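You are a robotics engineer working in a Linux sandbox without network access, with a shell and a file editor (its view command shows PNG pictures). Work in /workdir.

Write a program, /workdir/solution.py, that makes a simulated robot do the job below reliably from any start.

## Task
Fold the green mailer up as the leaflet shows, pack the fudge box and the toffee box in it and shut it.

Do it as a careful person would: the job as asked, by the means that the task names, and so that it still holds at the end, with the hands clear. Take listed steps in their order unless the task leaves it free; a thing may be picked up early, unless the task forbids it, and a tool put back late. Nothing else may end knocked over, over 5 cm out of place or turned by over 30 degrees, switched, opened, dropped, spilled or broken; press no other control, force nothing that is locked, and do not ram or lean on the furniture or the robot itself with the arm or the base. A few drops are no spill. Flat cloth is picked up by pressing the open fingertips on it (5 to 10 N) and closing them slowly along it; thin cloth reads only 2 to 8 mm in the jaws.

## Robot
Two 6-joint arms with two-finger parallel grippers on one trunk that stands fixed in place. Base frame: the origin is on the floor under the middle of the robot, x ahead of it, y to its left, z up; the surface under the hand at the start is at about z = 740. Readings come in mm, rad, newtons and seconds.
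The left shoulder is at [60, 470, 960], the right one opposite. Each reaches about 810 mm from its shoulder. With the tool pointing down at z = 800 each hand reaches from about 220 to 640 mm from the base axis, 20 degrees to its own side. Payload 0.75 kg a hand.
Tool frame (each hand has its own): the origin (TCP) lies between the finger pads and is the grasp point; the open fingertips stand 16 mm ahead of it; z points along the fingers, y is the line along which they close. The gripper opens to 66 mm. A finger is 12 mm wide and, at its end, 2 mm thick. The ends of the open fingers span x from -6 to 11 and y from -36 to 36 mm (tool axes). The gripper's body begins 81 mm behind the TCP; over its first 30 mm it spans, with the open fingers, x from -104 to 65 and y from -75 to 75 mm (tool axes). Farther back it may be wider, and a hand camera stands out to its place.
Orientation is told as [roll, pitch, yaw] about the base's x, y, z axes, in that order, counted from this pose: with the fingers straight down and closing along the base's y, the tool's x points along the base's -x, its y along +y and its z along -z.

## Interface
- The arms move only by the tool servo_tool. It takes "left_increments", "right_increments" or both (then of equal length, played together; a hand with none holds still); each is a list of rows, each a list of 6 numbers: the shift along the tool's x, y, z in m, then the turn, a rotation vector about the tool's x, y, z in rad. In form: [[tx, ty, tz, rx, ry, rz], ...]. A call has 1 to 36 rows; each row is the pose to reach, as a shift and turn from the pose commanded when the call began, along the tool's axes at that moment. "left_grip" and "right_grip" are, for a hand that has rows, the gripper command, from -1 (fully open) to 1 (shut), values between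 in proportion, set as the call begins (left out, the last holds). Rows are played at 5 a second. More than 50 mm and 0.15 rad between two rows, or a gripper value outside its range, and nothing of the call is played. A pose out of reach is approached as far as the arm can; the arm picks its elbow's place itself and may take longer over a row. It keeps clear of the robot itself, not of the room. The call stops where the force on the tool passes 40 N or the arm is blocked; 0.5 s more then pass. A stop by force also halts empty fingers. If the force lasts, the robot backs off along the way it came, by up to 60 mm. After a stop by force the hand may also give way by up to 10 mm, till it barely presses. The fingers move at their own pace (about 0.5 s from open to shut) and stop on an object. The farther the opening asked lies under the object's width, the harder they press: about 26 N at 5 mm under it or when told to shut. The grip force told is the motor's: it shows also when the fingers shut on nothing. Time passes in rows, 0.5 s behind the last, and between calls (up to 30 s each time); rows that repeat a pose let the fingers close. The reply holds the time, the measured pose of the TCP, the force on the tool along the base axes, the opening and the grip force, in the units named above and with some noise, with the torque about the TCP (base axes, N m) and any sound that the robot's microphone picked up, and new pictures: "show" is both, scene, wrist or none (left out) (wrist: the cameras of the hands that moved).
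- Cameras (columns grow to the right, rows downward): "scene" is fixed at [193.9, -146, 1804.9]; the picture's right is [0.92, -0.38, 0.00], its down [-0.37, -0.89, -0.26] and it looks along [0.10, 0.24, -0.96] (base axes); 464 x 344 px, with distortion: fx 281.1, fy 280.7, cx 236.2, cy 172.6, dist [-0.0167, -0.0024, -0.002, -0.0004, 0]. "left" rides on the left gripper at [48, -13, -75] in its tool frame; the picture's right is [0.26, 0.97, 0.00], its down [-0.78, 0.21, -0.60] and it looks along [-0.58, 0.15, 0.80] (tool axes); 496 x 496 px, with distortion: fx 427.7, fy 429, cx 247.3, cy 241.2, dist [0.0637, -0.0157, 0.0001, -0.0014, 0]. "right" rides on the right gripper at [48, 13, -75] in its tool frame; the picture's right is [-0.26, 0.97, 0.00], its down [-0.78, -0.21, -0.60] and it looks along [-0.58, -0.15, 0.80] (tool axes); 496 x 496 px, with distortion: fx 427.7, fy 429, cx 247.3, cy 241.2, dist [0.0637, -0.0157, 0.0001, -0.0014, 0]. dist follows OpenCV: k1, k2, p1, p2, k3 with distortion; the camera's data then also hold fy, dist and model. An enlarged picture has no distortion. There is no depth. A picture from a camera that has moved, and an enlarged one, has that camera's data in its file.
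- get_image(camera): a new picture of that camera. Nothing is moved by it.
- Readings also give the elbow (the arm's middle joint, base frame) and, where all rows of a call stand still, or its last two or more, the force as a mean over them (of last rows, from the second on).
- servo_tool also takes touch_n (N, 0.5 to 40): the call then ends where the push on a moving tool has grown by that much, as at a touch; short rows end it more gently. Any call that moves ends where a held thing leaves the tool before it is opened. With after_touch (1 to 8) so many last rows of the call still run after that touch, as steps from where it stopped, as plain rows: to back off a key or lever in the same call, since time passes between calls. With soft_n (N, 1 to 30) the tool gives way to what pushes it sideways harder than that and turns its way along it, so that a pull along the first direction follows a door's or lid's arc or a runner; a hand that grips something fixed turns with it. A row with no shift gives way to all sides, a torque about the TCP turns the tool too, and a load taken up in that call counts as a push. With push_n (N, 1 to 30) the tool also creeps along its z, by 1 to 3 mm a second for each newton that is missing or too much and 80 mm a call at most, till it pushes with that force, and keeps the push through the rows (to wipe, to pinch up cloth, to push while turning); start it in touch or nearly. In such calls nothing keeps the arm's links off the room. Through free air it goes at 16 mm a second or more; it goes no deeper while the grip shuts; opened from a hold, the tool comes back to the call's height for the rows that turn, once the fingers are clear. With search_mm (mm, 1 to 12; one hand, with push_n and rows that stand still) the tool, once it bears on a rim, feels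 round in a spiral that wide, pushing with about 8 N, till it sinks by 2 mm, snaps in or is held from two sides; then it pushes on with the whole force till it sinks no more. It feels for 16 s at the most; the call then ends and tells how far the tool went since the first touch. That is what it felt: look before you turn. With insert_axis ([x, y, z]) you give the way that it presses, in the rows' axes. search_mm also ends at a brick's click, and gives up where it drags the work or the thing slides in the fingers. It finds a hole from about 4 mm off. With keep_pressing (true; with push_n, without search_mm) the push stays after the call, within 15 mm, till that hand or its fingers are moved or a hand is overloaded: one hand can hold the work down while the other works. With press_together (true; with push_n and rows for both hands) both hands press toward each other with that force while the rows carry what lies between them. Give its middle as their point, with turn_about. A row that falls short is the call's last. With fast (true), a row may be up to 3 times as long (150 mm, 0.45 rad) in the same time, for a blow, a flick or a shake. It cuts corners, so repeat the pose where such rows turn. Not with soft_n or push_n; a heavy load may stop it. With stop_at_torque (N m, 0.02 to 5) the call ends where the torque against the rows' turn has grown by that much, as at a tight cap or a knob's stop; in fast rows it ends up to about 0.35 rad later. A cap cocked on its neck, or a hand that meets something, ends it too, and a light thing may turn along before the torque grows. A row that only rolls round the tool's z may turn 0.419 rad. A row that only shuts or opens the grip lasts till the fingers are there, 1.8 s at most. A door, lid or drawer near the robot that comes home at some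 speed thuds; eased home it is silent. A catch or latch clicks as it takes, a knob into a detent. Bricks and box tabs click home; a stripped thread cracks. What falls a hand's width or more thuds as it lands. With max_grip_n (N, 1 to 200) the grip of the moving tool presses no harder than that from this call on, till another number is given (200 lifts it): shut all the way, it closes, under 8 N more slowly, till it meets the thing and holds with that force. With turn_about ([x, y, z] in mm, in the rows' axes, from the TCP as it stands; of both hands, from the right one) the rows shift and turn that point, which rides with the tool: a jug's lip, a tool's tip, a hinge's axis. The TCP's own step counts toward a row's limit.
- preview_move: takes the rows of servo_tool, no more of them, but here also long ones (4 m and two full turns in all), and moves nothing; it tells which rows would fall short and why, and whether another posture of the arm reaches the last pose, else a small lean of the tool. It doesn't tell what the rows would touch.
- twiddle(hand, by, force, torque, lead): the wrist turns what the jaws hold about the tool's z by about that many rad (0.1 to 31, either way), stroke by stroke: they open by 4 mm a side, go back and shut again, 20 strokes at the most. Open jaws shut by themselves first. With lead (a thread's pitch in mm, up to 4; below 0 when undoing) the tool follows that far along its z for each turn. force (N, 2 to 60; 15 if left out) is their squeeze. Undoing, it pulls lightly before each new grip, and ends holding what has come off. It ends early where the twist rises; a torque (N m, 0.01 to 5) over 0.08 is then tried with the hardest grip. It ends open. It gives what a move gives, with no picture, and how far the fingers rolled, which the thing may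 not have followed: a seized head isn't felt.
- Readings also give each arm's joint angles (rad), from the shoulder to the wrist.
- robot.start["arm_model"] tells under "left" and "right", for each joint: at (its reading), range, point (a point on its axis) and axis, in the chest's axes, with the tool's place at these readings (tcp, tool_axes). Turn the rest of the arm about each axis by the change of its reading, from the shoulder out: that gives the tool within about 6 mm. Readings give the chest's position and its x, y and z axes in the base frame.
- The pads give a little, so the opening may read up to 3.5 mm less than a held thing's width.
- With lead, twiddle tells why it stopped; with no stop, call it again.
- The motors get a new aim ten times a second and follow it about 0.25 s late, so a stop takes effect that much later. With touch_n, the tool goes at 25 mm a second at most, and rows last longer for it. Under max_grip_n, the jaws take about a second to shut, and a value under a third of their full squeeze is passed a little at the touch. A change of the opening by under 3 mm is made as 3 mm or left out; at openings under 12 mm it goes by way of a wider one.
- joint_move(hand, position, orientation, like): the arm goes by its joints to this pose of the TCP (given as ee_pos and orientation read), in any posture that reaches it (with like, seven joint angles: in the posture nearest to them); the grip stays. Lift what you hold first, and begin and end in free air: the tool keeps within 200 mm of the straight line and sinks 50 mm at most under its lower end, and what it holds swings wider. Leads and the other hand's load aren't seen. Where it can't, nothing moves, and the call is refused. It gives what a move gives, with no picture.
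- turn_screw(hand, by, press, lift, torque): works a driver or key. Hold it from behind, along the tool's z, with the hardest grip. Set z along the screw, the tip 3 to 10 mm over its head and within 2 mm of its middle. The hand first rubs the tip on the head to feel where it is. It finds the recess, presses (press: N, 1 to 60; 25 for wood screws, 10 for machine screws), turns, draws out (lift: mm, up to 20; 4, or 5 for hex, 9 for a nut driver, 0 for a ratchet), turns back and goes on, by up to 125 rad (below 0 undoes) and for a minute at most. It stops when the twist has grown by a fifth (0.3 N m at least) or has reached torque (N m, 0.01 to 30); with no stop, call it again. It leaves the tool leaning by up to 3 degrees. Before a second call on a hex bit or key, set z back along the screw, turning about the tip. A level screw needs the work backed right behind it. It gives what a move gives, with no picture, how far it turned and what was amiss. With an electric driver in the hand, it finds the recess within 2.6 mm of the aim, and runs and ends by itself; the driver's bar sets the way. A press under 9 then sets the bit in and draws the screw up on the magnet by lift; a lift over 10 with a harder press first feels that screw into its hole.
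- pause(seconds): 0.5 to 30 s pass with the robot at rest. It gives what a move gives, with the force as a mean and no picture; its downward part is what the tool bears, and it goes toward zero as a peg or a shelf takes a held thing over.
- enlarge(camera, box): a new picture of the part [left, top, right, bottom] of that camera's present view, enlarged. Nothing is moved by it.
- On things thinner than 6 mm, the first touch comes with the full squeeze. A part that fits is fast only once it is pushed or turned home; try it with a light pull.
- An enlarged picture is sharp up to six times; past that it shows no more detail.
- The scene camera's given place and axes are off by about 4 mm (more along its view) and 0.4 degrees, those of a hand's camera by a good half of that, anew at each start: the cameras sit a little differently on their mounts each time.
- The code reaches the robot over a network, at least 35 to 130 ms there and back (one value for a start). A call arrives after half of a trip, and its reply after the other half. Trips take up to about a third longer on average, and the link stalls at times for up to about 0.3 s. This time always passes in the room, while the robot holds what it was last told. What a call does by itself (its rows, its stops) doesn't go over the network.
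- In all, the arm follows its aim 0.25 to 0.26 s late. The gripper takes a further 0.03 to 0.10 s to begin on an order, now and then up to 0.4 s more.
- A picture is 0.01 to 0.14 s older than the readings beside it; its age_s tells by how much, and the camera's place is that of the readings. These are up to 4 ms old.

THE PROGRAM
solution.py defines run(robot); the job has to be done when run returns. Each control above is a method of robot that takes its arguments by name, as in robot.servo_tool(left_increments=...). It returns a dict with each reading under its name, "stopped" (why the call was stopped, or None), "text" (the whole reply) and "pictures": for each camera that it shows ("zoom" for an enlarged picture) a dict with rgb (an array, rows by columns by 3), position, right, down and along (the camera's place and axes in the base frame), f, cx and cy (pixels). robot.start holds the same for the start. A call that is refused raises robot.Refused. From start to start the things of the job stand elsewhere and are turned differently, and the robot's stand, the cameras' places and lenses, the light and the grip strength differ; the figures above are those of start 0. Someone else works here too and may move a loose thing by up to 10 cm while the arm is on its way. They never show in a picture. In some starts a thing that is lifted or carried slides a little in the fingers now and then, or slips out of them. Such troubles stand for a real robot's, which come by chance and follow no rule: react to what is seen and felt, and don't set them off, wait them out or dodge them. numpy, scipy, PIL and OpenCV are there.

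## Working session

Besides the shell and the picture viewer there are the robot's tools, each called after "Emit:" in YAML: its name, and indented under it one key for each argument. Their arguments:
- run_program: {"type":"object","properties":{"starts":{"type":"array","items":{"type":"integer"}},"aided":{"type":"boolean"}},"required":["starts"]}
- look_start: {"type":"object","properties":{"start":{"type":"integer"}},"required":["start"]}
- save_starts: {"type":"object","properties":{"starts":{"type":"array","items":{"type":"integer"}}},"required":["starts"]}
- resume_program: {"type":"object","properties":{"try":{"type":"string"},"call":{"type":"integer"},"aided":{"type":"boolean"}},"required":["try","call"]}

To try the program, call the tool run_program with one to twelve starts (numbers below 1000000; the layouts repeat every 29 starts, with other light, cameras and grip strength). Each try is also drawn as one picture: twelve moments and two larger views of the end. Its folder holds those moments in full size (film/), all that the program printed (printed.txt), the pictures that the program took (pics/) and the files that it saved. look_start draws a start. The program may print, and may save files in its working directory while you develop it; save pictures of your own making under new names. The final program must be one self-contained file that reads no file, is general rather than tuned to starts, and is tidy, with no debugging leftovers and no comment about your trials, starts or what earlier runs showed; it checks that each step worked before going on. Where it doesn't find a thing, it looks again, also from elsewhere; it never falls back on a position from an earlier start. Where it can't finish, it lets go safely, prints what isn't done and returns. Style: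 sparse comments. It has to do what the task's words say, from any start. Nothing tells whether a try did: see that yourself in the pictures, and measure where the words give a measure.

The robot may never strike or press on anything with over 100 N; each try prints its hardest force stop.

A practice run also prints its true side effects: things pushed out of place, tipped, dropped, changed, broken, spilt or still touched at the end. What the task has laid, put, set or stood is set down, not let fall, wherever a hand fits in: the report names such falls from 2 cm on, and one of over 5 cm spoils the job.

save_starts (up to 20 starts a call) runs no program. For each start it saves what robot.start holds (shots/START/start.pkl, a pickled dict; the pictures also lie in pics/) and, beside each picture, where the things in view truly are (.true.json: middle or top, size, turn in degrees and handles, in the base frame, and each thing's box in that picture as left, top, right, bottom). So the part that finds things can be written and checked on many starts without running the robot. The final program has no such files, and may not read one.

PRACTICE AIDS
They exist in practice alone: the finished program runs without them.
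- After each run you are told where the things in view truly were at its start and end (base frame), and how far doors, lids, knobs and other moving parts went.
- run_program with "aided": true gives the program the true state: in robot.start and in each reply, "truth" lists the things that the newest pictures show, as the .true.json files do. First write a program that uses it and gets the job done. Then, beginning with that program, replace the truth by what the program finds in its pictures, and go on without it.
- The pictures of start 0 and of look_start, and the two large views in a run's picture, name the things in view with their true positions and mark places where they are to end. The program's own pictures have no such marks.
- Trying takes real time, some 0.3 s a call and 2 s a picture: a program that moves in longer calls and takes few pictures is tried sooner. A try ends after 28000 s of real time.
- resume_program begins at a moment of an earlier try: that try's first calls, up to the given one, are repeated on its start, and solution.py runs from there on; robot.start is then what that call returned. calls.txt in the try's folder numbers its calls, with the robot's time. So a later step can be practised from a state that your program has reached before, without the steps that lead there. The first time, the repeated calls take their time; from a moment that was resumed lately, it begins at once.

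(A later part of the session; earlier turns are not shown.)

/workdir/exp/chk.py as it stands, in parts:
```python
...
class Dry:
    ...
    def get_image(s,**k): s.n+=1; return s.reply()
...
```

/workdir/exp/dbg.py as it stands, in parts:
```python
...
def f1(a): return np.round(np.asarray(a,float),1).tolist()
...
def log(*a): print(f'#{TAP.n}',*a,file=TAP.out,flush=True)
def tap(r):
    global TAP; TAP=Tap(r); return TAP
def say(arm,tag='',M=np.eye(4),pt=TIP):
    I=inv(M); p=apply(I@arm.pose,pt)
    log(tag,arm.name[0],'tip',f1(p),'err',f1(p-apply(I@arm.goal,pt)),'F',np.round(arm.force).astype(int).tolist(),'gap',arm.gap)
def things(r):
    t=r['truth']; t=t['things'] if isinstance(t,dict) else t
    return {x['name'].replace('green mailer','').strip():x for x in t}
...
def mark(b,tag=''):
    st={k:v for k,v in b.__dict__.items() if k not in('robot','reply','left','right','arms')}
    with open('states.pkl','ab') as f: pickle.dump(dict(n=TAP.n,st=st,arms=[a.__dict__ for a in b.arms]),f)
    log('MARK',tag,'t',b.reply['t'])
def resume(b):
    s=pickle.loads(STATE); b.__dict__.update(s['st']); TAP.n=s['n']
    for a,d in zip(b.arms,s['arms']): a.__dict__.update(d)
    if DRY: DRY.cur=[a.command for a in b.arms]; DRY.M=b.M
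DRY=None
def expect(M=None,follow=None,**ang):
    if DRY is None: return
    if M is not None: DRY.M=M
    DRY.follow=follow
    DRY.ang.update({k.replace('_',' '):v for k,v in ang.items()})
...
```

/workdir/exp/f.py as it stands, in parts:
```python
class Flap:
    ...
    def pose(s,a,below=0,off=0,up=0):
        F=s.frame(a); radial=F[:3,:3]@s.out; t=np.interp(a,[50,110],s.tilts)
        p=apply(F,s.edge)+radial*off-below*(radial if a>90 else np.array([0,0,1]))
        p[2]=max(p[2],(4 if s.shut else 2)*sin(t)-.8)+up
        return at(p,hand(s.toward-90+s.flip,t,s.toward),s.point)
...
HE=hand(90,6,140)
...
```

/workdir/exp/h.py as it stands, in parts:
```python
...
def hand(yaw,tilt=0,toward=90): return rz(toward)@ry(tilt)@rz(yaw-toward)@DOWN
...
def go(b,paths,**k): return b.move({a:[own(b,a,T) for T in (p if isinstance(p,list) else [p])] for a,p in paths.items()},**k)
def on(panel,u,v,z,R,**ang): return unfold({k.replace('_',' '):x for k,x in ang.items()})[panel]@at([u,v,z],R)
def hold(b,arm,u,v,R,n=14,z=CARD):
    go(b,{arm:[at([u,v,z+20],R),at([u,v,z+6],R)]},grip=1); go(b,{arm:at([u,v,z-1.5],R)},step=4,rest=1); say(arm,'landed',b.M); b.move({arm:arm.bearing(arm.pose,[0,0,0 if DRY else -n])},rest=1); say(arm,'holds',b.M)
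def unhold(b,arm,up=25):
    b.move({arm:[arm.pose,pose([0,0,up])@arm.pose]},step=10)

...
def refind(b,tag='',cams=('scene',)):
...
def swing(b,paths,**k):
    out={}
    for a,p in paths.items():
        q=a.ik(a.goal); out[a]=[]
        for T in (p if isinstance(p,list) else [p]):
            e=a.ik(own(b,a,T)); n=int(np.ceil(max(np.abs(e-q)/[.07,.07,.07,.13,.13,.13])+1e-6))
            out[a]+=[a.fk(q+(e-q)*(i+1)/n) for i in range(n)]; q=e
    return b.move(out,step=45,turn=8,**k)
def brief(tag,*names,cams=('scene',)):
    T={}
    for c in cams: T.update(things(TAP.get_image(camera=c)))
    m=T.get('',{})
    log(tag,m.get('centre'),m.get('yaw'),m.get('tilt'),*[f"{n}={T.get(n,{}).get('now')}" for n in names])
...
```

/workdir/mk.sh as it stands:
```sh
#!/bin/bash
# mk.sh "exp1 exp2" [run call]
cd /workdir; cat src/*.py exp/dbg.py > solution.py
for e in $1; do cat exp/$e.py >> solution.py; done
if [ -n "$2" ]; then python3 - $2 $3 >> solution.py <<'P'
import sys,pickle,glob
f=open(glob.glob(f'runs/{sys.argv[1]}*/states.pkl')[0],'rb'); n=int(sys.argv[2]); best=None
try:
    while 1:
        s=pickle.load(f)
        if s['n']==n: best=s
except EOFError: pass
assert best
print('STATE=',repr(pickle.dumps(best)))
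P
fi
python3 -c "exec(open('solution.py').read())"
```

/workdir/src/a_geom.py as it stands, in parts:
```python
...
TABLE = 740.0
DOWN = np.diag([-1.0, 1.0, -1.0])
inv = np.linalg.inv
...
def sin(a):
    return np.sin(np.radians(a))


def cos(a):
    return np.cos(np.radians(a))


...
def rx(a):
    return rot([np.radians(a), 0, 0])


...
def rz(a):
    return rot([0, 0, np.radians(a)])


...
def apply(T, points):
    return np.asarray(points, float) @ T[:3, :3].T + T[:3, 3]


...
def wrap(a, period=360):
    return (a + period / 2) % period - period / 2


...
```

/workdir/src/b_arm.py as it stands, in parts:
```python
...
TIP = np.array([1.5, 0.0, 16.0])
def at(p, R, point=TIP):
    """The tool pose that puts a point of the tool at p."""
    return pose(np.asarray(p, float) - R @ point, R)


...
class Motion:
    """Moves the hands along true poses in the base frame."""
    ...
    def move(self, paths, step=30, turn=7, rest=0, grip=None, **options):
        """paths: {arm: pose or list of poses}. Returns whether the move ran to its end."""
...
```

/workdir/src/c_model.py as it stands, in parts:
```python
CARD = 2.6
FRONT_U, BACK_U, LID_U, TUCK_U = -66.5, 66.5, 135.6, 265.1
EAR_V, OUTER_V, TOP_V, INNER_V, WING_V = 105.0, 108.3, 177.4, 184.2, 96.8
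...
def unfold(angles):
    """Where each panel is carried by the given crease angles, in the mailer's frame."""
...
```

```bash
cd /workdir; cat exp/chk.py exp/opt.py dry.sh dry2.sh lg2.sh dev/mont.py; ls exp dev runs | head -120
```

```text
BOXES=[(on_table(380,480,0),np.array([60,26,22])),(on_table(325,-384,-127),np.array([52.5,24,20]))]
def _box(x,y,z,d=9):
    g=[np.linspace(a,b,max(2,int(abs(b-a)/d)+2)) for a,b in (x,y,z)]
    P=np.stack(np.meshgrid(*g,indexing='ij'),-1); m=np.zeros(P.shape[:3],bool)
    m[[0,-1]]=m[:,[0,-1]]=m[:,:,[0,-1]]=True
    return P[m]
_BODY={'rail':_box((-22,22),(-76,76),(-110,-78)),'big':_box((-115,-60),(-26,26),(-145,-90)),'body':_box((-60,36),(-35,35),(-200,-110),14)}
def hand_points(side,gap):
    F=[]
    for z in np.r_[16:-20:-2.5,-20:-79:-5]:
        t=min(1,(16-z)/68)
        for s in (1,-1):
            for x in np.linspace(-4-24*t,7+21*t,3+int(5*t)):
                for y in (0,.5,1): F.append([x,s*(gap/2+y*(2+25*t)),z])
    return dict(_BODY,finger=np.array(F),cam=_box((36,60),(-13*side-18,-13*side+18),(-87,-63),6))
def _sdf(o):
    m=np.zeros((900,900),np.uint8); cv2.fillPoly(m,[np.round((np.array(o)+[400,450])[:,::-1]*16).astype(np.int32)],1,shift=4)
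    return cv2.distanceTransform(1-m,cv2.DIST_L2,5)
_SD={n:_sdf(p[3]) for n,p in PANELS.items()}
def clear(arm,T,gap,M,ang,other=None):
    out={}; Fr=unfold(ang)
    for part,P in hand_points(arm.side,gap).items():
        W=apply(T,P); out[part,'table']=W[:,2].min()-TABLE
        out[part,'plate']=np.hypot(np.maximum(W[:,0]-182,0),np.maximum(W[:,2]-832,0)).min()
        for k,(B,h) in enumerate(BOXES): out[part,'box%d'%k]=norm(np.maximum(np.abs(apply(inv(B),W))-h,0),axis=1).min()
        for n in PANELS:
            Q=apply(inv(M@Fr[n]),W); i=np.clip(np.round(Q[:,:2]+[400,450]).astype(int),0,899)
            out[part,n]=np.hypot(_SD[n][i[:,0],i[:,1]],np.maximum(np.abs(Q[:,2]-CARD/2)-CARD/2,0)).min()
        if other is not None: out[part,'hand']=other.query(W)[0].min()
    return out
class Dry:
    class Refused(Exception): pass
    def __init__(s,start):
        s.start=dict(start); s.arms=[Arm(h,start) for h in ('left','right')]; s.t=0; s.M=on_table(290,0,0); s.ang={}; s.gap=[66,66]; s.n=0; s.near=12; s.follow=None
        s.cur=[a.reading for a in s.arms]; s.poses=[]
    def reply(s):
        r=dict(stopped=None,text='',t=round(s.t,1),pictures={},truth=[])
        for a,T,g in zip(s.arms,s.cur,s.gap):
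            r[a.name+'_ee_pos']=T[:3,3]; r[a.name+'_orientation']=Rotation.from_matrix(T[:3,:3]@DOWN.T).as_euler('xyz')
            r[a.name+'_joint angles']=np.insert(a.ik(T),2,0); r[a.name+'_finger_gap']=g; r[a.name+'_force']=[0,0,0]
        return r
    def get_image(s,**k): s.n+=1; return s.reply()
    pause=enlarge=get_image
    def servo_tool(s,**k):
        from scipy.spatial import cKDTree
        s.n+=1; base=list(s.cur); N=len(k.get('left_increments') or k['right_increments']); s.t+=N/5+.5; worst={}; notes=set()
        for j in range(N):
            old=list(s.cur)
            for i,a in enumerate(s.arms):
                if a.name+'_increments' in k:
                    r=np.array(k[a.name+'_increments'][j]); s.cur[i]=base[i]@pose(r[:3]*1000,rot(r[3:])); s.gap[i]=33*(1-k[a.name+'_grip'])
            ang=dict(s.ang)
            if s.follow: ang.update(s.follow(s.cur))
            s.poses.append((list(s.cur),list(s.gap),s.M,ang))
            for i,a in enumerate(s.arms):
                if a.name+'_increments' not in k and not s.follow: continue
                q=a.ik(s.cur[i]); o=s.arms[1-i]
                if norm(a.fk(q)[:3,3]-s.cur[i][:3,3])>.5 or q[2]<.3: notes.add(f'{a.name[0]} REACH')
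                for jj,(lo,hi) in enumerate([(-3,3),(-1.8,1.2),(0,3.05),(-3,3),(.15,2.17),(-3,3)]):
                    if not lo<q[jj]<hi: notes.add(f'{a.name[0]} LIMIT q{jj}')
                if np.abs(q-a.ik(old[i])).max()>.45: notes.add(f'{a.name[0]} JUMP')
                e,w,_=o.links(o.ik(s.cur[1-i]))
                tree=cKDTree(apply(s.cur[1-i],np.vstack(list(hand_points(o.side,s.gap[1-i]).values()))))
                for key,d in clear(a,s.cur[i],s.gap[i],s.M,ang,tree).items():
                    key=(a.name[0],)+key; worst[key]=min(worst.get(key,99),d)
        x=[f'{h}.{p}~{n.replace("left ","L").replace("right ","R")}:{d:.0f}' for (h,p,n),d in worst.items() if d<(s.near if p!='finger' or n in('hand','plate') else 3)]
        if x or notes: print(s.n,*sorted(notes),*x)
        return s.reply()
def dry(fn,start=11):
    Arm.lead=lambda self,q:np.zeros(6)
    global DRY
    DRY=Dry(pickle.load(open(f'/workdir/shots/{start}/start.pkl','rb'))); fn(DRY); print('time',DRY.t,'calls',DRY.n)
def draw(idx,views=((-60,25),(0,0),(90,0),(0,90)),sc=.62):
    rows=[]
    for k in idx:
        cur,gap,M,ang=DRY.poses[k]; Fr=unfold(ang); ims=[]
        for az,el in views:
            im=np.full((300,380,3),255,np.uint8); V=ry(-el)@rz(-az)
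            def px(P): Q=(P-M[:3,3]-[0,0,90])@V.T; return np.c_[190-Q[:,1]*sc,170-Q[:,2]*sc].astype(np.int32)
            cv2.polylines(im,[px(np.array([[182,-500,740],[182,-500,832],[182,500,832],[182,500,740.]]))],True,(0,0,0))
            for i,a in enumerate(DRY.arms):
                for part,P in hand_points(a.side,gap[i]).items():
                    for x,y in px(apply(cur[i],P)): cv2.circle(im,(int(x),int(y)),0,[(200,90,0),(0,60,220)][i])
            for n,p in PANELS.items(): cv2.polylines(im,[px(apply(M@Fr[n],np.c_[p[3],np.ones(len(p[3]))]))],True,(0,120,0))
            cv2.putText(im,f'{k}',(2,12),0,.4,(0,0,0)); ims.append(im)
        rows.append(np.hstack(ims))
    cv2.imwrite('/workdir/pics/z.png',np.vstack(rows))
import glob,pickle
for f in sorted(glob.glob('/workdir/src/[abc]_*.py'))+['/workdir/exp/dbg.py','/workdir/exp/h.py','/workdir/exp/chk.py']: exec(open(f).read())
from scipy.spatial import cKDTree
import functools
hand_points=functools.lru_cache(None)(hand_points)
_st=pickle.load(open('/workdir/shots/11/start.pkl','rb')); L,R=Arm('left',_st),Arm('right',_st)
LIM=np.array([(-3,3),(-1.85,1.25),(0.3,3.05),(-3.1,3.1),(.3,2.2),(-3.1,3.1)])
def world(arm,M,T): return M@(T if arm.side>0 else MIRROR@T@MIRROR)
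def A(**k): return {n.replace('_',' '):v for n,v in k.items()}
def score(arm,M,T,ang,gap=0,touch=(),other=None,soft=()):
    W=world(arm,M,T); q=arm.ik(W); d=clear(arm,W,gap,M,ang,other)
    d={k:v+(10 if k[1] in soft else 0) for k,v in d.items() if not(k[0]=='finger' and k[1] in touch)}
    m=np.minimum(q-LIM[:,0],LIM[:,1]-q)*100; d['joint',f'q{m.argmin()}']=m.min()
    k=min(d,key=d.get); return d[k],k,q
def tree(arm,M,T,gap=0): return cKDTree(apply(world(arm,M,T),np.vstack(list(hand_points(arm.side,gap).values()))))
def show(arm,M,T,ang,tag='',**k):
    s,key,q=score(arm,M,T,ang,**k); print(tag,round(s),key,np.round(np.degrees(q)).astype(int).tolist())
def search(f,lo,hi,n=150,keep=3,seed=0,polish=60):
    rng=np.random.default_rng(seed); lo,hi=np.array(lo,float),np.array(hi,float)
    X=rng.uniform(lo,hi,(n,len(lo))); S=np.array([f(x)[0] for x in X]); out=[]
    for i in np.argsort(-S)[:keep]:
        x,s=X[i],S[i]
        for j in range(polish):
            y=np.clip(x+rng.normal(size=len(x))*(hi-lo)*.08*(1-j/polish*.8),lo,hi); t=f(y)[0]
            if t>s: x,s=y,t
        print(np.round(x).astype(int).tolist(),round(s,1),f(x)[1]); out.append(x)
    return out
def worst(it): return min(it,key=lambda r:r[0])[:2]
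def pen(T,ang,name,gap=0,sign=1):
    Q=apply(inv(unfold(ang)[name])@T,hand_points(1,gap)['finger']); i=np.clip(np.round(Q[:,:2]+[400,450]).astype(int),0,899)
    m=(_SD[name][i[:,0],i[:,1]]==0); return (Q[m,2] if sign>0 else CARD-Q[m,2]).max() if m.any() else -9
#!/bin/bash
# dry.sh "python code after dry(run)"
cd /tmp; python3 -c "
exec(open('/workdir/solution.py').read()); exec(open('/workdir/exp/chk.py').read())
dry(run); $1"
#!/bin/bash
/workdir/dry.sh "$2" | sed -E "s/ [lr].finger~(table|base|$1):-?[0-9]+//g" | grep ' '
#!/bin/bash
cat $(ls -d /workdir/runs/* | tail -1)/log.txt | sed -E 's/(right|left) |wall//g; s/ +/ /g; s/\.0\b//g' | awk '/^#[0-9]+ \[|^#[0-9]+ None/{sub(/^#[0-9]+/,""); printf " |%s", $0; next} {printf "\n%s", $0}' | cut -c1-${1:-230}
import sys,glob,cv2,numpy as np
# mont.py run pattern cols scale [crop x0,y0,x1,y1] [sel a:b:c]
run,pat,cols,sc=sys.argv[1],sys.argv[2],int(sys.argv[3]),float(sys.argv[4])
d=sorted(glob.glob(f'/workdir/runs/{run}*'))[-1]
fs=sorted(f for p in pat.split(',') for f in glob.glob(f'{d}/pics/*{p}.png'))
if len(sys.argv)>6:
    a=sys.argv[6]
    fs=fs[slice(*[int(x) if x else None for x in a.split(':')])] if ':' in a else [fs[int(x)] for x in a.split(',')]
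ims=[]
for f in fs:
    im=cv2.imread(f)
    if len(sys.argv)>5 and sys.argv[5]!='-':
        x0,y0,x1,y1=map(int,sys.argv[5].split(',')); im=im[y0:y1,x0:x1]
    im=np.clip(255*(im/255)**.75,0,255).astype(np.uint8)
    im=cv2.resize(im,None,fx=sc,fy=sc,interpolation=cv2.INTER_CUBIC if sc>1 else cv2.INTER_AREA)
    if ims and im.shape!=ims[0].shape: im=cv2.resize(im,ims[0].shape[1::-1],interpolation=cv2.INTER_AREA)
    cv2.putText(im,f.split('/')[-1][:-4],(3,14),0,.5,(0,255,255),1); ims.append(im)
while len(ims)%cols: ims.append(ims[0]*0)
cv2.imwrite('/workdir/pics/z.png',np.vstack([np.hstack(ims[i:i+cols]) for i in range(0,len(ims),cols)]))
dev:
a1.py
a2.py
a3.py
a4.py
a5.py
a6.py
a7.py
base.py
cam.py
e1.py
e10.py
e2.py
e3.py
e4.py
e5.py
e6.py
e7.py
e8.py
e9.py
flat.py
kin.py
mont.py
mot.py
ortho11.npy

exp:
cal0.py
chk.py
dbg.py
f.py
flat0.py
g.py
h.py
opt.py
plot.py
x1.py
x10.py
x11.py
x12.py
x13.py
x14.py
x15.py
x16.py
x17.py
x18.py
x2.py
x3.py
x4.py
x5.py
x6.py
x7.py
x8.py
x9.py

runs:
003_start8
004_start11
005_start11
006_start11
007_start3
008_start3
009_start3
010_start3
011_start3
012_start3
013_start11
013_start16
014_start11
015_start16
015_start3
016_start11
017_start11
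018_start11
019_start16
020_start16
021_start16
022_start16
023_start16
024_start16
025_start16
026_start16
027_start16
028_start16
029_start16
030_start16
031_start16
032_start16
033_start16
034_start16
035_start16
036_start16
037_start16
038_start16
039_start16
040_start16
041_start16
042_start16
043_start16
044_start16
045_start16
046_start16
047_start16
048_start16
049_start16
050_start16
051_start16
```

```bash
cd /workdir; ls runs/051_start16 runs/051_start16/pics | tail -30; ls runs/051_start16; tail -5 runs/051_start16/log.txt; cat exp/x8.py exp/x9.py exp/x11.py exp/x12.py exp/x14.py
```

```text
396_left.json
396_left.png
400_scene.json
400_scene.png
401_left.json
401_left.png
404_left.json
404_left.png
406_left.json
406_left.png
408_left.json
408_left.png
410_left.json
410_left.png
413_left.json
413_left.png
420_left.json
420_left.png
422_left.json
422_left.png
424_left.json
424_left.png
426_left.json
426_left.png
430_left.json
430_left.png
432_scene.json
432_scene.png
433_left.json
433_left.png
calls.txt
film
film.png
log.txt
pics
printed.txt
solution.py
states.pkl
#367 pressed l tip [-28.3, 101.9, 72.0] err [5.6, -6.8, 13.6] F [6, -7, 15] gap 0.0
#368  [400.0, 4.0, 741.0] -93.0 0 left outer wall=89.7 left wall top=80.8 left inner wall=98.6 back wall=88.9 front wall=89.0
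#371 done ([400.0, 4.0, 741.0], -3.0, 0) F 89 B 89 lid -22 tk 0 |L fe 90 be - w 90,81,98 wg 11 |R fe - be - w 90,81,98 wg 0
#371    M [399.5, 4.2] -2.9
#371 MARK  t 536.5
def run(robot):
    b=Motion(tap(robot)); L,R=b.arms; resume(b)
    go(b,{L:at([212,190,50],DOWN)})
    hold(b,R,205,60,hand(-30,20,110),18)
    C=pose([212,WING_V,0])
    lift(b,L,C,60,24); refind(b,'free',('scene','left'))
    lift(b,L,C,60,70,force=4,start=8); refind(b,'free',('scene','left'))
    mark(b,'wing')
    unhold(b,R); hold(b,R,-10,30,hand(-90,15,90))
    def W(bb,e,r=30,phi=0): return on('left wing',212,WING_V+r,1.3,rz(-phi)@rx(-90)@DOWN,back=bb,left_wing=e)
    expect(left_wing=30)
    go(b,{L:W(1,35,70)},grip=-0.2); b.settle(L)
    go(b,{L:W(1,35)}); say(L,'',b.M); tr('astride',('scene','left'))
    go(b,{L:W(1,35)},grip=1,rest=4); say(L,'',b.M); tr('gripped',('scene','left'))
    for bb in (10,20,40,60,80,100):
        e=np.interp(bb,[0,40],[35,0]); expect(back=bb,left_wing=e)
        go(b,{L:W(bb,e)},step=12); say(L,'',b.M); tr(f'b={bb}'); mark(b)
def run(robot):
    b=Motion(tap(robot)); L,R=b.arms; resume(b)
    spot=[-50,75,CARD]; R1,R2=hand(-70,15,20),hand(-70,36,178)
    unhold(b,R); hold(b,R,*spot[:2],R1,12)
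    def W(bb,r=30):
        e=np.interp(bb,[0,50],[40,0])
        return on('left wing',215,WING_V+r,1.3,rz(-18)@rx(-90)@rz(180)@DOWN,back=bb,left_wing=e)
    expect(left_wing=32)
    go(b,{L:[at([212,200,90],hand(90,20)),at([212,200,90],hand(170,30))]},grip=-0.2)
    go(b,{L:pose([0,0,0])@W(1)@pose([0,0,-45])}); b.settle(L)
    go(b,{L:W(1)}); say(L,'',b.M)
    go(b,{L:W(1)},grip=1,rest=4); say(L,'',b.M); tr('gripped',('scene','left'))
    expect(back=65,left_wing=0)
    go(b,{L:[W(x) for x in range(5,70,6)]},step=20); say(L,'',b.M); refind(b,'b65')
    M0,M1=b.M,on_table(410,0,0); pl,pr=[],[]
    for s in np.linspace(0,1,9)[1:]:
        b.M=blend(M0,M1,s); pl.append(own(b,L,W(65))); pr.append(push(b,R,blend(at(spot,R1),at(spot,R2),s),[5*(s<1),0,-10]))
    expect(M=M1)
    b.move({L:pl,R:pr},step=20); say(L,'',b.M); say(R,'',b.M); refind(b,'dragged'); mark(b)
    for bb in (95,122):
        expect(back=bb)
        go(b,{L:[W(x) for x in np.linspace(bb-24,bb,4)]},step=20); say(L,'',b.M); tr(f'b={bb}')
    b.move({R:[R.pose,R.pose@pose([0,0,-15])]}); go(b,{R:[at([-90,130,40],R2),at([-90,230,60],hand(-60,20,150))]}); refind(b,'free'); mark(b)
    for bb in (137,152):
        expect(back=bb)
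        go(b,{L:[W(x) for x in np.linspace(bb-10,bb,2)]},step=20); say(L,'',b.M); tr(f'b={bb}')
    TAP.pause(seconds=15); tr('held')
    expect(back=85)
    go(b,{L:[W(x) for x in np.linspace(145,85,8)]},step=20); say(L,'',b.M); tr(f'b=85')
    go(b,{L:W(85)},grip=-.3,rest=2); go(b,{L:W(85)@pose([0,0,-50])}); refind(b,'released'); mark(b)
def run(robot):
    b=Motion(tap(robot)); L,R=b.arms; resume(b); expect(back=80)
    HA,HB=hand(-166,28,68),hand(-147,22,116)
    go(b,{L:[at([20,230,170],hand(120,40)),at([-60,150,110],hand(90,10)),at([-150,30,60],rz(90)@hand(0,8),PAD)],R:[at([-60,200,100],hand(-100,20,120)),at([-14,70,60],HA)]},grip=-1)
    hold(b,R,-14,48,HA,16)
    C=pose([FRONT_U,28,0],rz(90))
    lift(b,L,C,69,31,10,4); refind(b,'free',('scene','left')); mark(b)
    lift(b,L,C,69,90,6,4,start=8); refind(b,'free',('scene','left')); mark(b)
    expect(front=44)
    unhold(b,R); hold(b,R,38,76,HB,16); mark(b)
    def Q(a,r,dz=0): return C@at([0,r*cos(a),r*sin(a)+dz],hand(0,np.interp(a,[70,160],[8,22])),PAD)
    go(b,{L:[Q(35,85,-8),Q(40,74,-8)]})
    def A(a):
        f=np.interp(a,[45,70,110,150],[3,4,4,0]); g=np.interp(a,[45,60,150],[0,4,8])
        T=Q(a,69,-8) if a<=90 else Q(a,61)
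        return push(b,L,T,C[:3,:3]@[0,-f*cos(a)-g*sin(a),-f*sin(a)+g*cos(a)])
    for aa in ((46,54,62,70),(80,90,100),(110,120,130),(140,150,156)):
        expect(front=aa[-1]); b.move({L:[A(a) for a in aa]},step=8); say(L,'arc',b.M,PAD); tr('arc',('scene','left'))
    TAP.pause(seconds=15); tr('held',('scene','left'))
    expect(front=85)
    go(b,{L:[Q(a,61) for a in (150,135,120,105,90,75)]+[Q(70,90,10)]},step=15); refind(b,'free',('scene','left')); mark(b)
def run(robot):
    b=Motion(tap(robot)); L,R=b.arms; resume(b); expect(back=80,front=44)
    C=pose([FRONT_U,28,0],rz(90))
    def Q(a,r,dz=0): return C@at([0,r*cos(a),r*sin(a)+dz],hand(0,np.interp(a,[70,160],[8,22])),PAD)
    go(b,{L:[Q(35,85,-8),Q(40,74,-8)]})
    def A(a):
        f=np.interp(a,[45,70,110,150],[3,4,4,0]); g=np.interp(a,[45,60,150],[0,4,8])
        T=Q(a,69,-8) if a<=90 else Q(a,61)
        return push(b,L,T,C[:3,:3]@[0,-f*cos(a)-g*sin(a),-f*sin(a)+g*cos(a)])
    expect(front=138); b.move({L:[A(a) for a in (46,54,62,70,80,90,100,110,120,130,138)]},step=8); say(L,'arc',b.M,PAD); tr('arc',('scene','left'))
    TAP.pause(seconds=15); tr('held',('scene','left'))
    expect(front=85)
    go(b,{L:[Q(a,61) for a in (135,120,105,90,75)]+[Q(70,90,10),Q(70,110,50)]},step=15); refind(b,'free',('scene','left')); mark(b)
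    SIDE=at([-60,240,130],hand(-165,25,90))
    unhold(b,R); go(b,{R:at([0,50,50],HC)}); swing(b,{L:[at([-80,240,130],hand(90,10)),SIDE]})
    for A_,H in ((L,R),(R,L)):
        swing(b,{H:at([0,55,110],HC)})
        hold(b,H,0,36,HC,14)
        ear(b,A_,'back',81,150,12)
        ear(b,A_,'front',84,150,12 if H is R else 0)
        unhold(b,H,90); swing(b,{H:SIDE}); mark(b)
def run(robot):
    b=Motion(tap(robot)); L,R=b.arms; resume(b); expect(back=81,front=84)
    unhold(b,R); go(b,{R:at([0,50,50],HC)}); swing(b,{L:[at([-80,240,130],hand(90,10)),SIDE]})
    for A_,H in ((L,R),(R,L)):
        if H is L: swing(b,{H:[at([-30,200,140],hand(-150,14,123)),at([0,55,120],HC)]})
        hold(b,H,0,47,HC,16)
        back_ear(b,A_,81)
        front_ear(b,A_,84)
        if H is R: unhold(b,H,90); swing(b,{H:[at([-30,200,130],hand(-150,14,123)),SIDE]})
        mark(b)
```

View /workdir/start0/pics/000_scene.png

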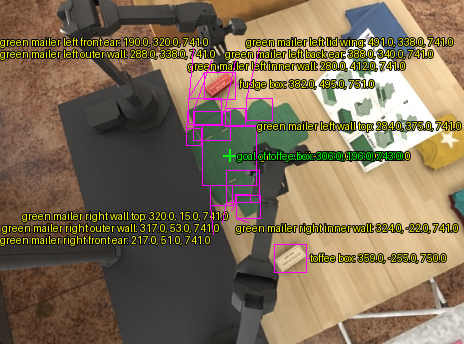

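View /workdir/runs/051_start16/film.png

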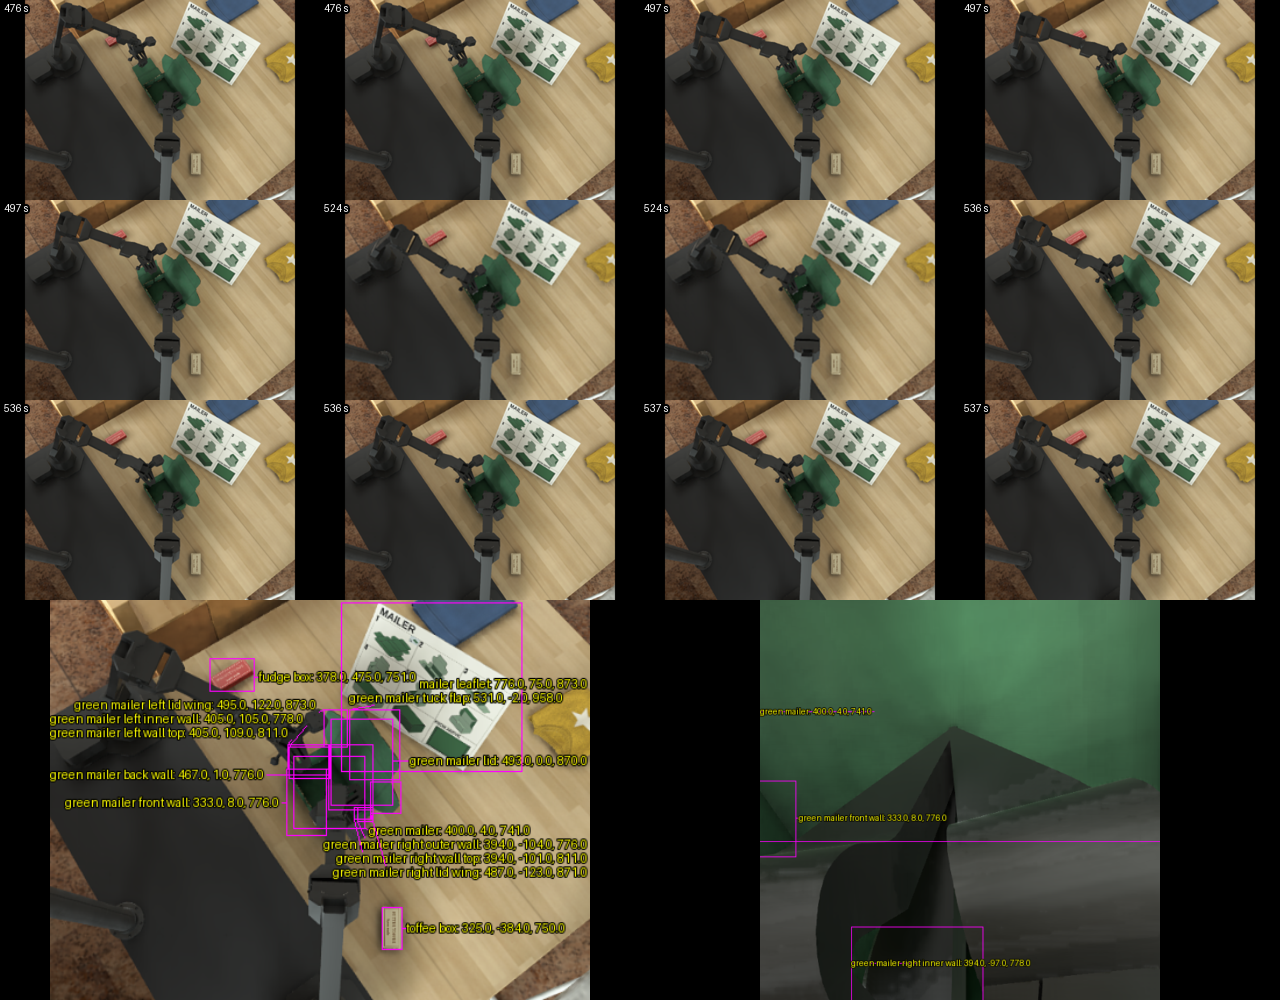

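```bash
cd /workdir; cat > exp/k.py <<'E'
def tuck(b,arm,lid=-22,upto=130,wait=10,phi=30,t0=0):
    n=arm.name
    def G(t,out=0): return on('tuck',TUCK_U+35,72,1.3,rz(-phi)@rx(-90)@DOWN@rz(180),back=89,lid=lid,tuck=t)@pose([0,0,-out])
    swing(b,{arm:[at([20,230,190],hand(100,40,90)),G(t0,70)]},grip=-.3); go(b,{arm:G(t0)},step=15); go(b,{arm:G(t0)},grip=1,rest=3); say(arm,'grip',b.M)
    for t0,t1 in ((t0,upto/2),(upto/2,upto)):
        expect(tuck=t1); go(b,{arm:[G(t) for t in np.linspace(t0,t1,7)[1:]]},step=15); say(arm,'',b.M); brief('roll','lid','tuck flap','back wall',cams=('scene',n))
    if wait: TAP.pause(seconds=wait)
    r=(.64 if wait else .55)*(upto-10)
    expect(tuck=r); go(b,{arm:[G(t) for t in np.linspace(upto,r,5)[1:]]},step=15); go(b,{arm:G(r)},grip=0,rest=2); go(b,{arm:G(r,70)}); refind(b,'tuck',('scene',n)); mark(b)
def wing(b,arm,lid=-22,gap=19,d=55,r=46):
    n=arm.name; Rg=rz(-25)@rx(-90)@DOWN
    def P(th,r=r,g=66): return unfold({'back':89,'lid':lid})['lid']@at([LID_U+d,WING_V+r*cos(th)+1.3*sin(th),1.3+r*sin(th)-1.3*cos(th)],Rg,TIP-[0,g/2,0])
    def see(tag): say(arm,tag,b.M); brief('','lid',f'{n} lid wing','tuck flap','back wall',cams=('scene',n))
    swing(b,{arm:P(-15,120)},grip=-1); go(b,{arm:[P(-20,75),P(-20)]},step=15)
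    for t0,t1 in ((-20,45),(45,90),(90,125)):
        expect(**{f'{n} wing':t1}); go(b,{arm:[P(t) for t in np.linspace(t0,t1,6)[1:]]},step=10); see(f'th{t1}')
    def C(g): return unfold({'back':89,'lid':lid})['lid']@at([LID_U+d,WING_V-40,-1],Rg,TIP+[0,g/2,0])
    expect(**{f'{n} wing':155})
    go(b,{arm:C(40)},grip=1-40/33,step=8); see('g40'); go(b,{arm:C(gap)},grip=1-gap/33,step=8,rest=1); see('pinch')
    expect(**{f'{n} wing':85})
    go(b,{arm:P(130)},grip=-1,step=8); go(b,{arm:[P(t) for t in (110,90,70)]+[P(50,70),P(20,120)]},step=15); refind(b,'wing',('scene',n)); mark(b)
E
cat > exp/x19.py <<'E'
def run(robot):
    b=Motion(tap(robot)); L,R=b.arms; resume(b); expect(back=89,front=89,lid=-22,left_back_ear=89,left_front_ear=89,right_back_ear=89,right_front_ear=89,right_top=80,right_inner=100,right_outer=90,left_top=80,left_inner=100,left_outer=90)
    tuck(b,L); wing(b,L)
E
./mk.sh "h f g k x19" 051 371 && ./dry2.sh 'tuck|Lwing' "draw([30,60,100,130])"
```

```text
27 l.finger~lid:1
30 l.finger~lid:0
time 40.300000000000004 calls 36
```

View /workdir/pics/z.png

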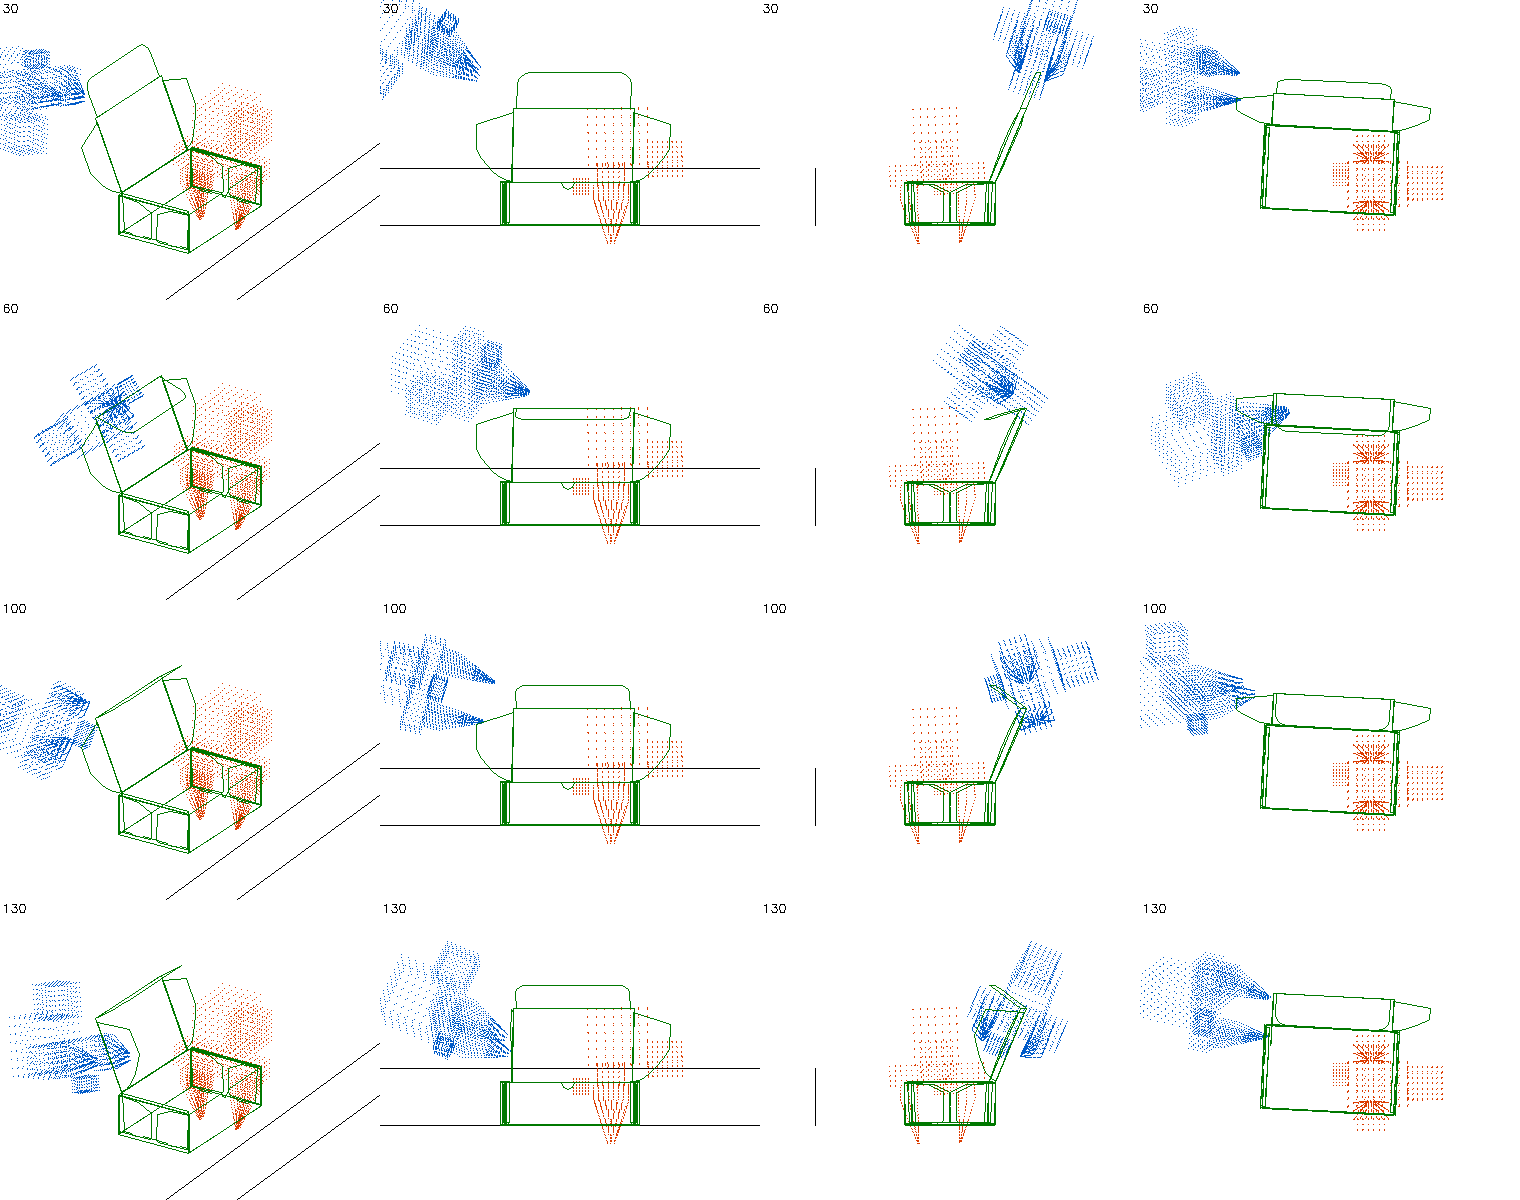

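Emit:
resume_program:
  try: "051_start16"
  call: 371
  aided: true

```text
start 16: the program ran to its end; ended at 589 s after 36 calls; force stops 0; side effects: xmas box is still touched; picture: runs/052_start16/film.png
truly, at the start (base frame, mm): green mailer middle [292.0, -4.0, 741.0], turned -86.0 degrees; fudge box middle [381.0, 320.0, 751.0], turned -11.0 degrees; green mailer inside top [296.0, -3.0, 743.0], turned -86.0 degrees; toffee box middle [325.0, -384.0, 750.0], turned -127.0 degrees; green mailer left outer wall middle [283.0, 139.0, 741.0], turned to 0.0 degrees (shut 90.0, open 0.0); green mailer left back ear middle [383.0, 137.0, 741.0], turned to 0.0 degrees (shut 90.0, open 0.0); green mailer left wall top middle [280.0, 177.0, 741.0], turned to 0.0 degrees (shut 90.0, open 0.0); green mailer left inner wall middle [278.0, 214.0, 741.0], turned to 0.0 degrees (shut 90.0, open 0.0); green mailer left front ear middle [184.0, 125.0, 741.0], turned to -0.0 degrees (shut 90.0, open 0.0); green mailer back wall middle [392.0, 3.0, 741.0], turned to -0.0 degrees (shut 90.0, open 0.0); green mailer left lid wing middle [485.0, 131.0, 741.0], turned to 0.0 degrees (shut 90.0, open 0.0); green mailer right wall top middle [303.0, -184.0, 741.0], turned to 0.0 degrees (shut 90.0, open 0.0); green mailer right outer wall middle [300.0, -146.0, 741.0], turned to 0.0 degrees (shut 90.0, open 0.0); green mailer right inner wall middle [305.0, -221.0, 741.0], turned to 0.0 degrees (shut 90.0, open 0.0); green mailer right back ear middle [399.0, -132.0, 741.0], turned to 0.0 degrees (shut 90.0, open 0.0); green mailer right front ear middle [200.0, -145.0, 741.0], turned to -0.0 degrees (shut 90.0, open 0.0)
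truly, at the end (base frame, mm): green mailer middle [400.0, 4.0, 741.0], turned -93.0 degrees; fudge box middle [378.0, 475.0, 751.0], turned 0.0 degrees; toffee box middle [325.0, -384.0, 750.0], turned -127.0 degrees; green mailer right inner wall middle [394.0, -97.0, 778.0], turned to 98.1 degrees (shut 90.0, open 0.0); green mailer right outer wall middle [394.0, -104.0, 776.0], turned to 89.7 degrees (shut 90.0, open 0.0); green mailer right front ear middle [357.0, -99.0, 775.0], turned to 89.6 degrees (shut 90.0, open 0.0); green mailer right wall top middle [394.0, -101.0, 811.0], turned to 81.2 degrees (shut 90.0, open 0.0); green mailer front wall middle [333.0, 8.0, 776.0], turned to 89.4 degrees (shut 90.0, open 0.0); green mailer back wall middle [466.0, 0.0, 776.0], turned to 89.8 degrees (shut 90.0, open 0.0); green mailer left lid wing middle [472.0, 100.0, 881.0], turned to 84.2 degrees (shut 90.0, open 0.0); green mailer left inner wall middle [405.0, 105.0, 778.0], turned to 98.2 degrees (shut 90.0, open 0.0); green mailer left wall top middle [406.0, 109.0, 811.0], turned to 81.2 degrees (shut 90.0, open 0.0); green mailer lid middle [490.0, -1.0, 871.0], turned to -21.3 degrees (shut 90.0, open 0.0); green mailer left outer wall middle [406.0, 112.0, 776.0], turned to 89.7 degrees (shut 90.0, open 0.0); green mailer right lid wing middle [484.0, -124.0, 872.0], turned to 0.1 degrees (shut 90.0, open 0.0); green mailer tuck flap middle [489.0, -1.0, 949.0], turned to 75.6 degrees (shut 90.0, open 0.0)
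truly, parts that move: green mailer left outer wall turns from 90 (shut) to 0 (open) degrees: 0 at the start, 0 to 90.3 on the way, 89.7 at the end; green mailer left back ear turns from 90 (shut) to 0 (open) degrees: 0 at the start, 0 to 90 on the way, 89.6 at the end; green mailer left wall top turns from 90 (shut) to 0 (open) degrees: 0 at the start, 0 to 99.7 on the way, 81.2 at the end; green mailer left inner wall turns from 90 (shut) to 0 (open) degrees: 0 at the start, 0 to 101.6 on the way, 98.2 at the end; green mailer left front ear turns from 90 (shut) to 0 (open) degrees: -0 at the start, -0 to 90 on the way, 89.6 at the end; green mailer back wall turns from 90 (shut) to 0 (open) degrees: -0 at the start, -0 to 91.1 on the way, 89.8 at the end; green mailer left lid wing turns from 90 (shut) to 0 (open) degrees: 0 at the start, 0 to 160.9 on the way, 84.2 at the end; green mailer right wall top turns from 90 (shut) to 0 (open) degrees: 0 at the start, 0 to 81.2 on the way, 81.2 at the end
```

```bash
cd /workdir; ./lg2.sh
```

```text
#374 grip l tip [132.7, 72.7, 220.8] err [0.7, 0.7, -1] F [-2, 2, 3] gap 1.8
#375 l tip [93.9, 72.5, 217.1] err [-1, 0.5, 1.5] F [8, -3, -2] gap 1.9
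#377 roll [400, 4, 741] -93 0 lid=-19.8 tuck flap=60.8 back =89.1
#378 l tip [86.9, 72.9, 180.8] err [2.1, 0.9, 1.4] F [-6, 6, 6] gap 1.8
#380 roll [400, 4, 741] -93 0 lid=-21.2 tuck flap=128.3 back =88.9
#386 tuck ([400, 4, 741], -3, 0) F 89 B 89 lid -21 tk 76 |L fe - be - w -,81,98 wg 11 |R fe - be 90 w 90,81,98 wg 0
#386 M [400.1, 4] -3.3
#386 MARK t 569.7
#389 th45 l tip [92.5, 131.4, 120.1] err [2, 1.1, -0.4] F [13, -2, -6] gap 65.7 | [400, 4, 741] -93 0 lid=-16.4 lid wing=40.9 tuck flap=75.7 back =89.8
#392 th90 l tip [83.3, 105.1, 127.4] err [6.1, 7, 1.3] F [-7, 9, 3] gap 65.7 | [400, 4, 741] -93 0 lid=-14.1 lid wing=89.8 tuck flap=75.7 back =91.1
#395 th125 l tip [83.3, 69.8, 122.5] err [-0.9, -1.7, -0.6] F [-12, 7, 3] gap 65.8 | [400, 4, 741] -93 0 lid=-22.2 lid wing=130.3 tuck flap=75.6 back =89.8
#398 g40 l tip [73.1, 57.8, 127.1] err [0.2, 1, -0.8] F [13, -3, -5] gap 40 | [400, 4, 741] -93 0 lid=-23.1 lid wing=139.7 tuck flap=75.6 back =89.3
#401 pinch l tip [81.6, 56.8, 123.6] err [-0.9, 0, -0.2] F [-11, 6, 4] gap 19.8 | [400, 4, 741] -93 0 lid=-22 lid wing=160.6 tuck flap=75.6 back =89.9
#407 wing ([400, 4, 741], -3, 0) F 89 B 90 lid -21 tk 76 |L fe - be - w 90,81,98 wg 84 |R fe 90 be - w 90,81,98 wg 0
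#407 M [399.8, 4] -3.3
#407 MARK t 589
```

```bash
cd /workdir
cat >> exp/k.py <<'E'
def fetch(b,arm,name,z=10):
    if DRY: c,y=([378,475],0) if name[0]=='f' else ([325,-384],-127)
    else: x=things(TAP.get_image(camera='scene'))[name]; c,y=x['centre'],x['yaw']
    y=arm.side*(wrap(y*arm.side-20,180)+20)
    def P(z): return at([c[0],c[1],TABLE+z],rz(y)@DOWN)
    b.move({arm:[P(130),P(40)]},grip=-1); b.move({arm:P(z-CARD)},step=10); b.move({arm:P(z-CARD)},grip=1,rest=5,max_grip_n=12); say(arm,'grip')
    b.move({arm:P(125)})
def pack(b,first,second):
    H=hand(90)
    def see(arm,tag): say(arm,tag,b.M); T=things(TAP.get_image(camera='scene')); T.update(things(TAP.get_image(camera=arm.name))); log(*[(n,f1(apply(inv(b.M),T[n]['centre'])),T[n]['yaw'],T[n].get('tilt')) for n in ('','toffee box','fudge box') if n in T])
    a=first; fetch(b,a,'toffee box')
    go(b,{a:[at([-40,220,125],H),at([-40,33,125],H),at([-20,33,95],H),at([-6,33,50],H),at([-6,33,25],H)]},step=20); go(b,{a:at([-6,33,9],H)},step=6,rest=1); see(a,'down')
    go(b,{a:at([-6,33,9],H)},grip=1-56/33,rest=2,max_grip_n=200); go(b,{a:at([-6,33,36],H)},step=10); see(a,'placed')
    Hp=hand(90,14,180)
    go(b,{a:at([-20,33,36],Hp)},grip=1,rest=1); go(b,{a:[at([-39,33,36],Hp),at([-39,33,12],Hp),at([13,33,12],Hp)]},step=8); see(a,'pushed')
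    go(b,{a:[at([0,33,20],Hp),at([-30,33,125],Hp),at([-60,240,130],H)]}); refind(b,'',('scene',)); mark(b)
    a=second; fetch(b,a,'fudge box')
    go(b,{a:[at([-40,220,125],H),at([-40,28,125],H),at([-28,28,95],H),at([-20,28,45],H)]},step=20); go(b,{a:[at([-17,28,26],H),at([-12,28,9],H)]},step=5,rest=1); see(a,'down')
    go(b,{a:at([-10,28,9],H)},grip=1-59/33,rest=2,max_grip_n=200); go(b,{a:at([-12,28,36],H)},step=10); see(a,'placed')
    go(b,{a:[at([-40,28,125],H),at([-60,240,130],H)]}); refind(b,'',('scene',)); mark(b)
E
cat > exp/x20.py <<'E'
def run(robot):
    b=Motion(tap(robot)); L,R=b.arms; resume(b); expect(back=89,front=89,lid=-21,left_back_ear=89,left_front_ear=89,right_back_ear=89,right_front_ear=89,right_top=80,right_inner=100,right_outer=90,left_top=80,left_inner=100,left_outer=90,tuck=76,left_wing=84)
    unhold(b,R,50); go(b,{R:[at([-30,46,100],HE),at([-40,240,130],HE)]})
    swing(b,{L:[at([-40,200,130],HE),at([-30,30,100],HE)]},grip=1); hold(b,L,-10,30,HE,16)
    wing(b,R,lid=-21)
    unhold(b,L,50); go(b,{L:[at([-30,30,100],HE),at([-40,240,130],HE)]})
    swing(b,{R:at([-40,260,130],HE)}); mark(b)
    pack(b,R,L)
E
./mk.sh "h f g k x20" 052 407 && ./dry2.sh 'Rwing|box.'
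```

```text
1 r.rail~front:8 r.rail~lid:7
19 r.finger~lid:0
22 r.finger~lid:0
36 r.rail~tuck:7
37 r.rail~lid:12 r.big~Rwing:9 r.body~Rwing:5
38 r.rail~lid:6 r.big~Rwing:9 r.body~Rwing:4
41 r.rail~lid:6 r.big~Rwing:9 r.body~Rwing:4
42 r.rail~lid:9 r.big~Rwing:9 r.body~Rwing:4
46 r.finger~front:0
59 l.finger~front:2
time 98.79999999999997 calls 64
```

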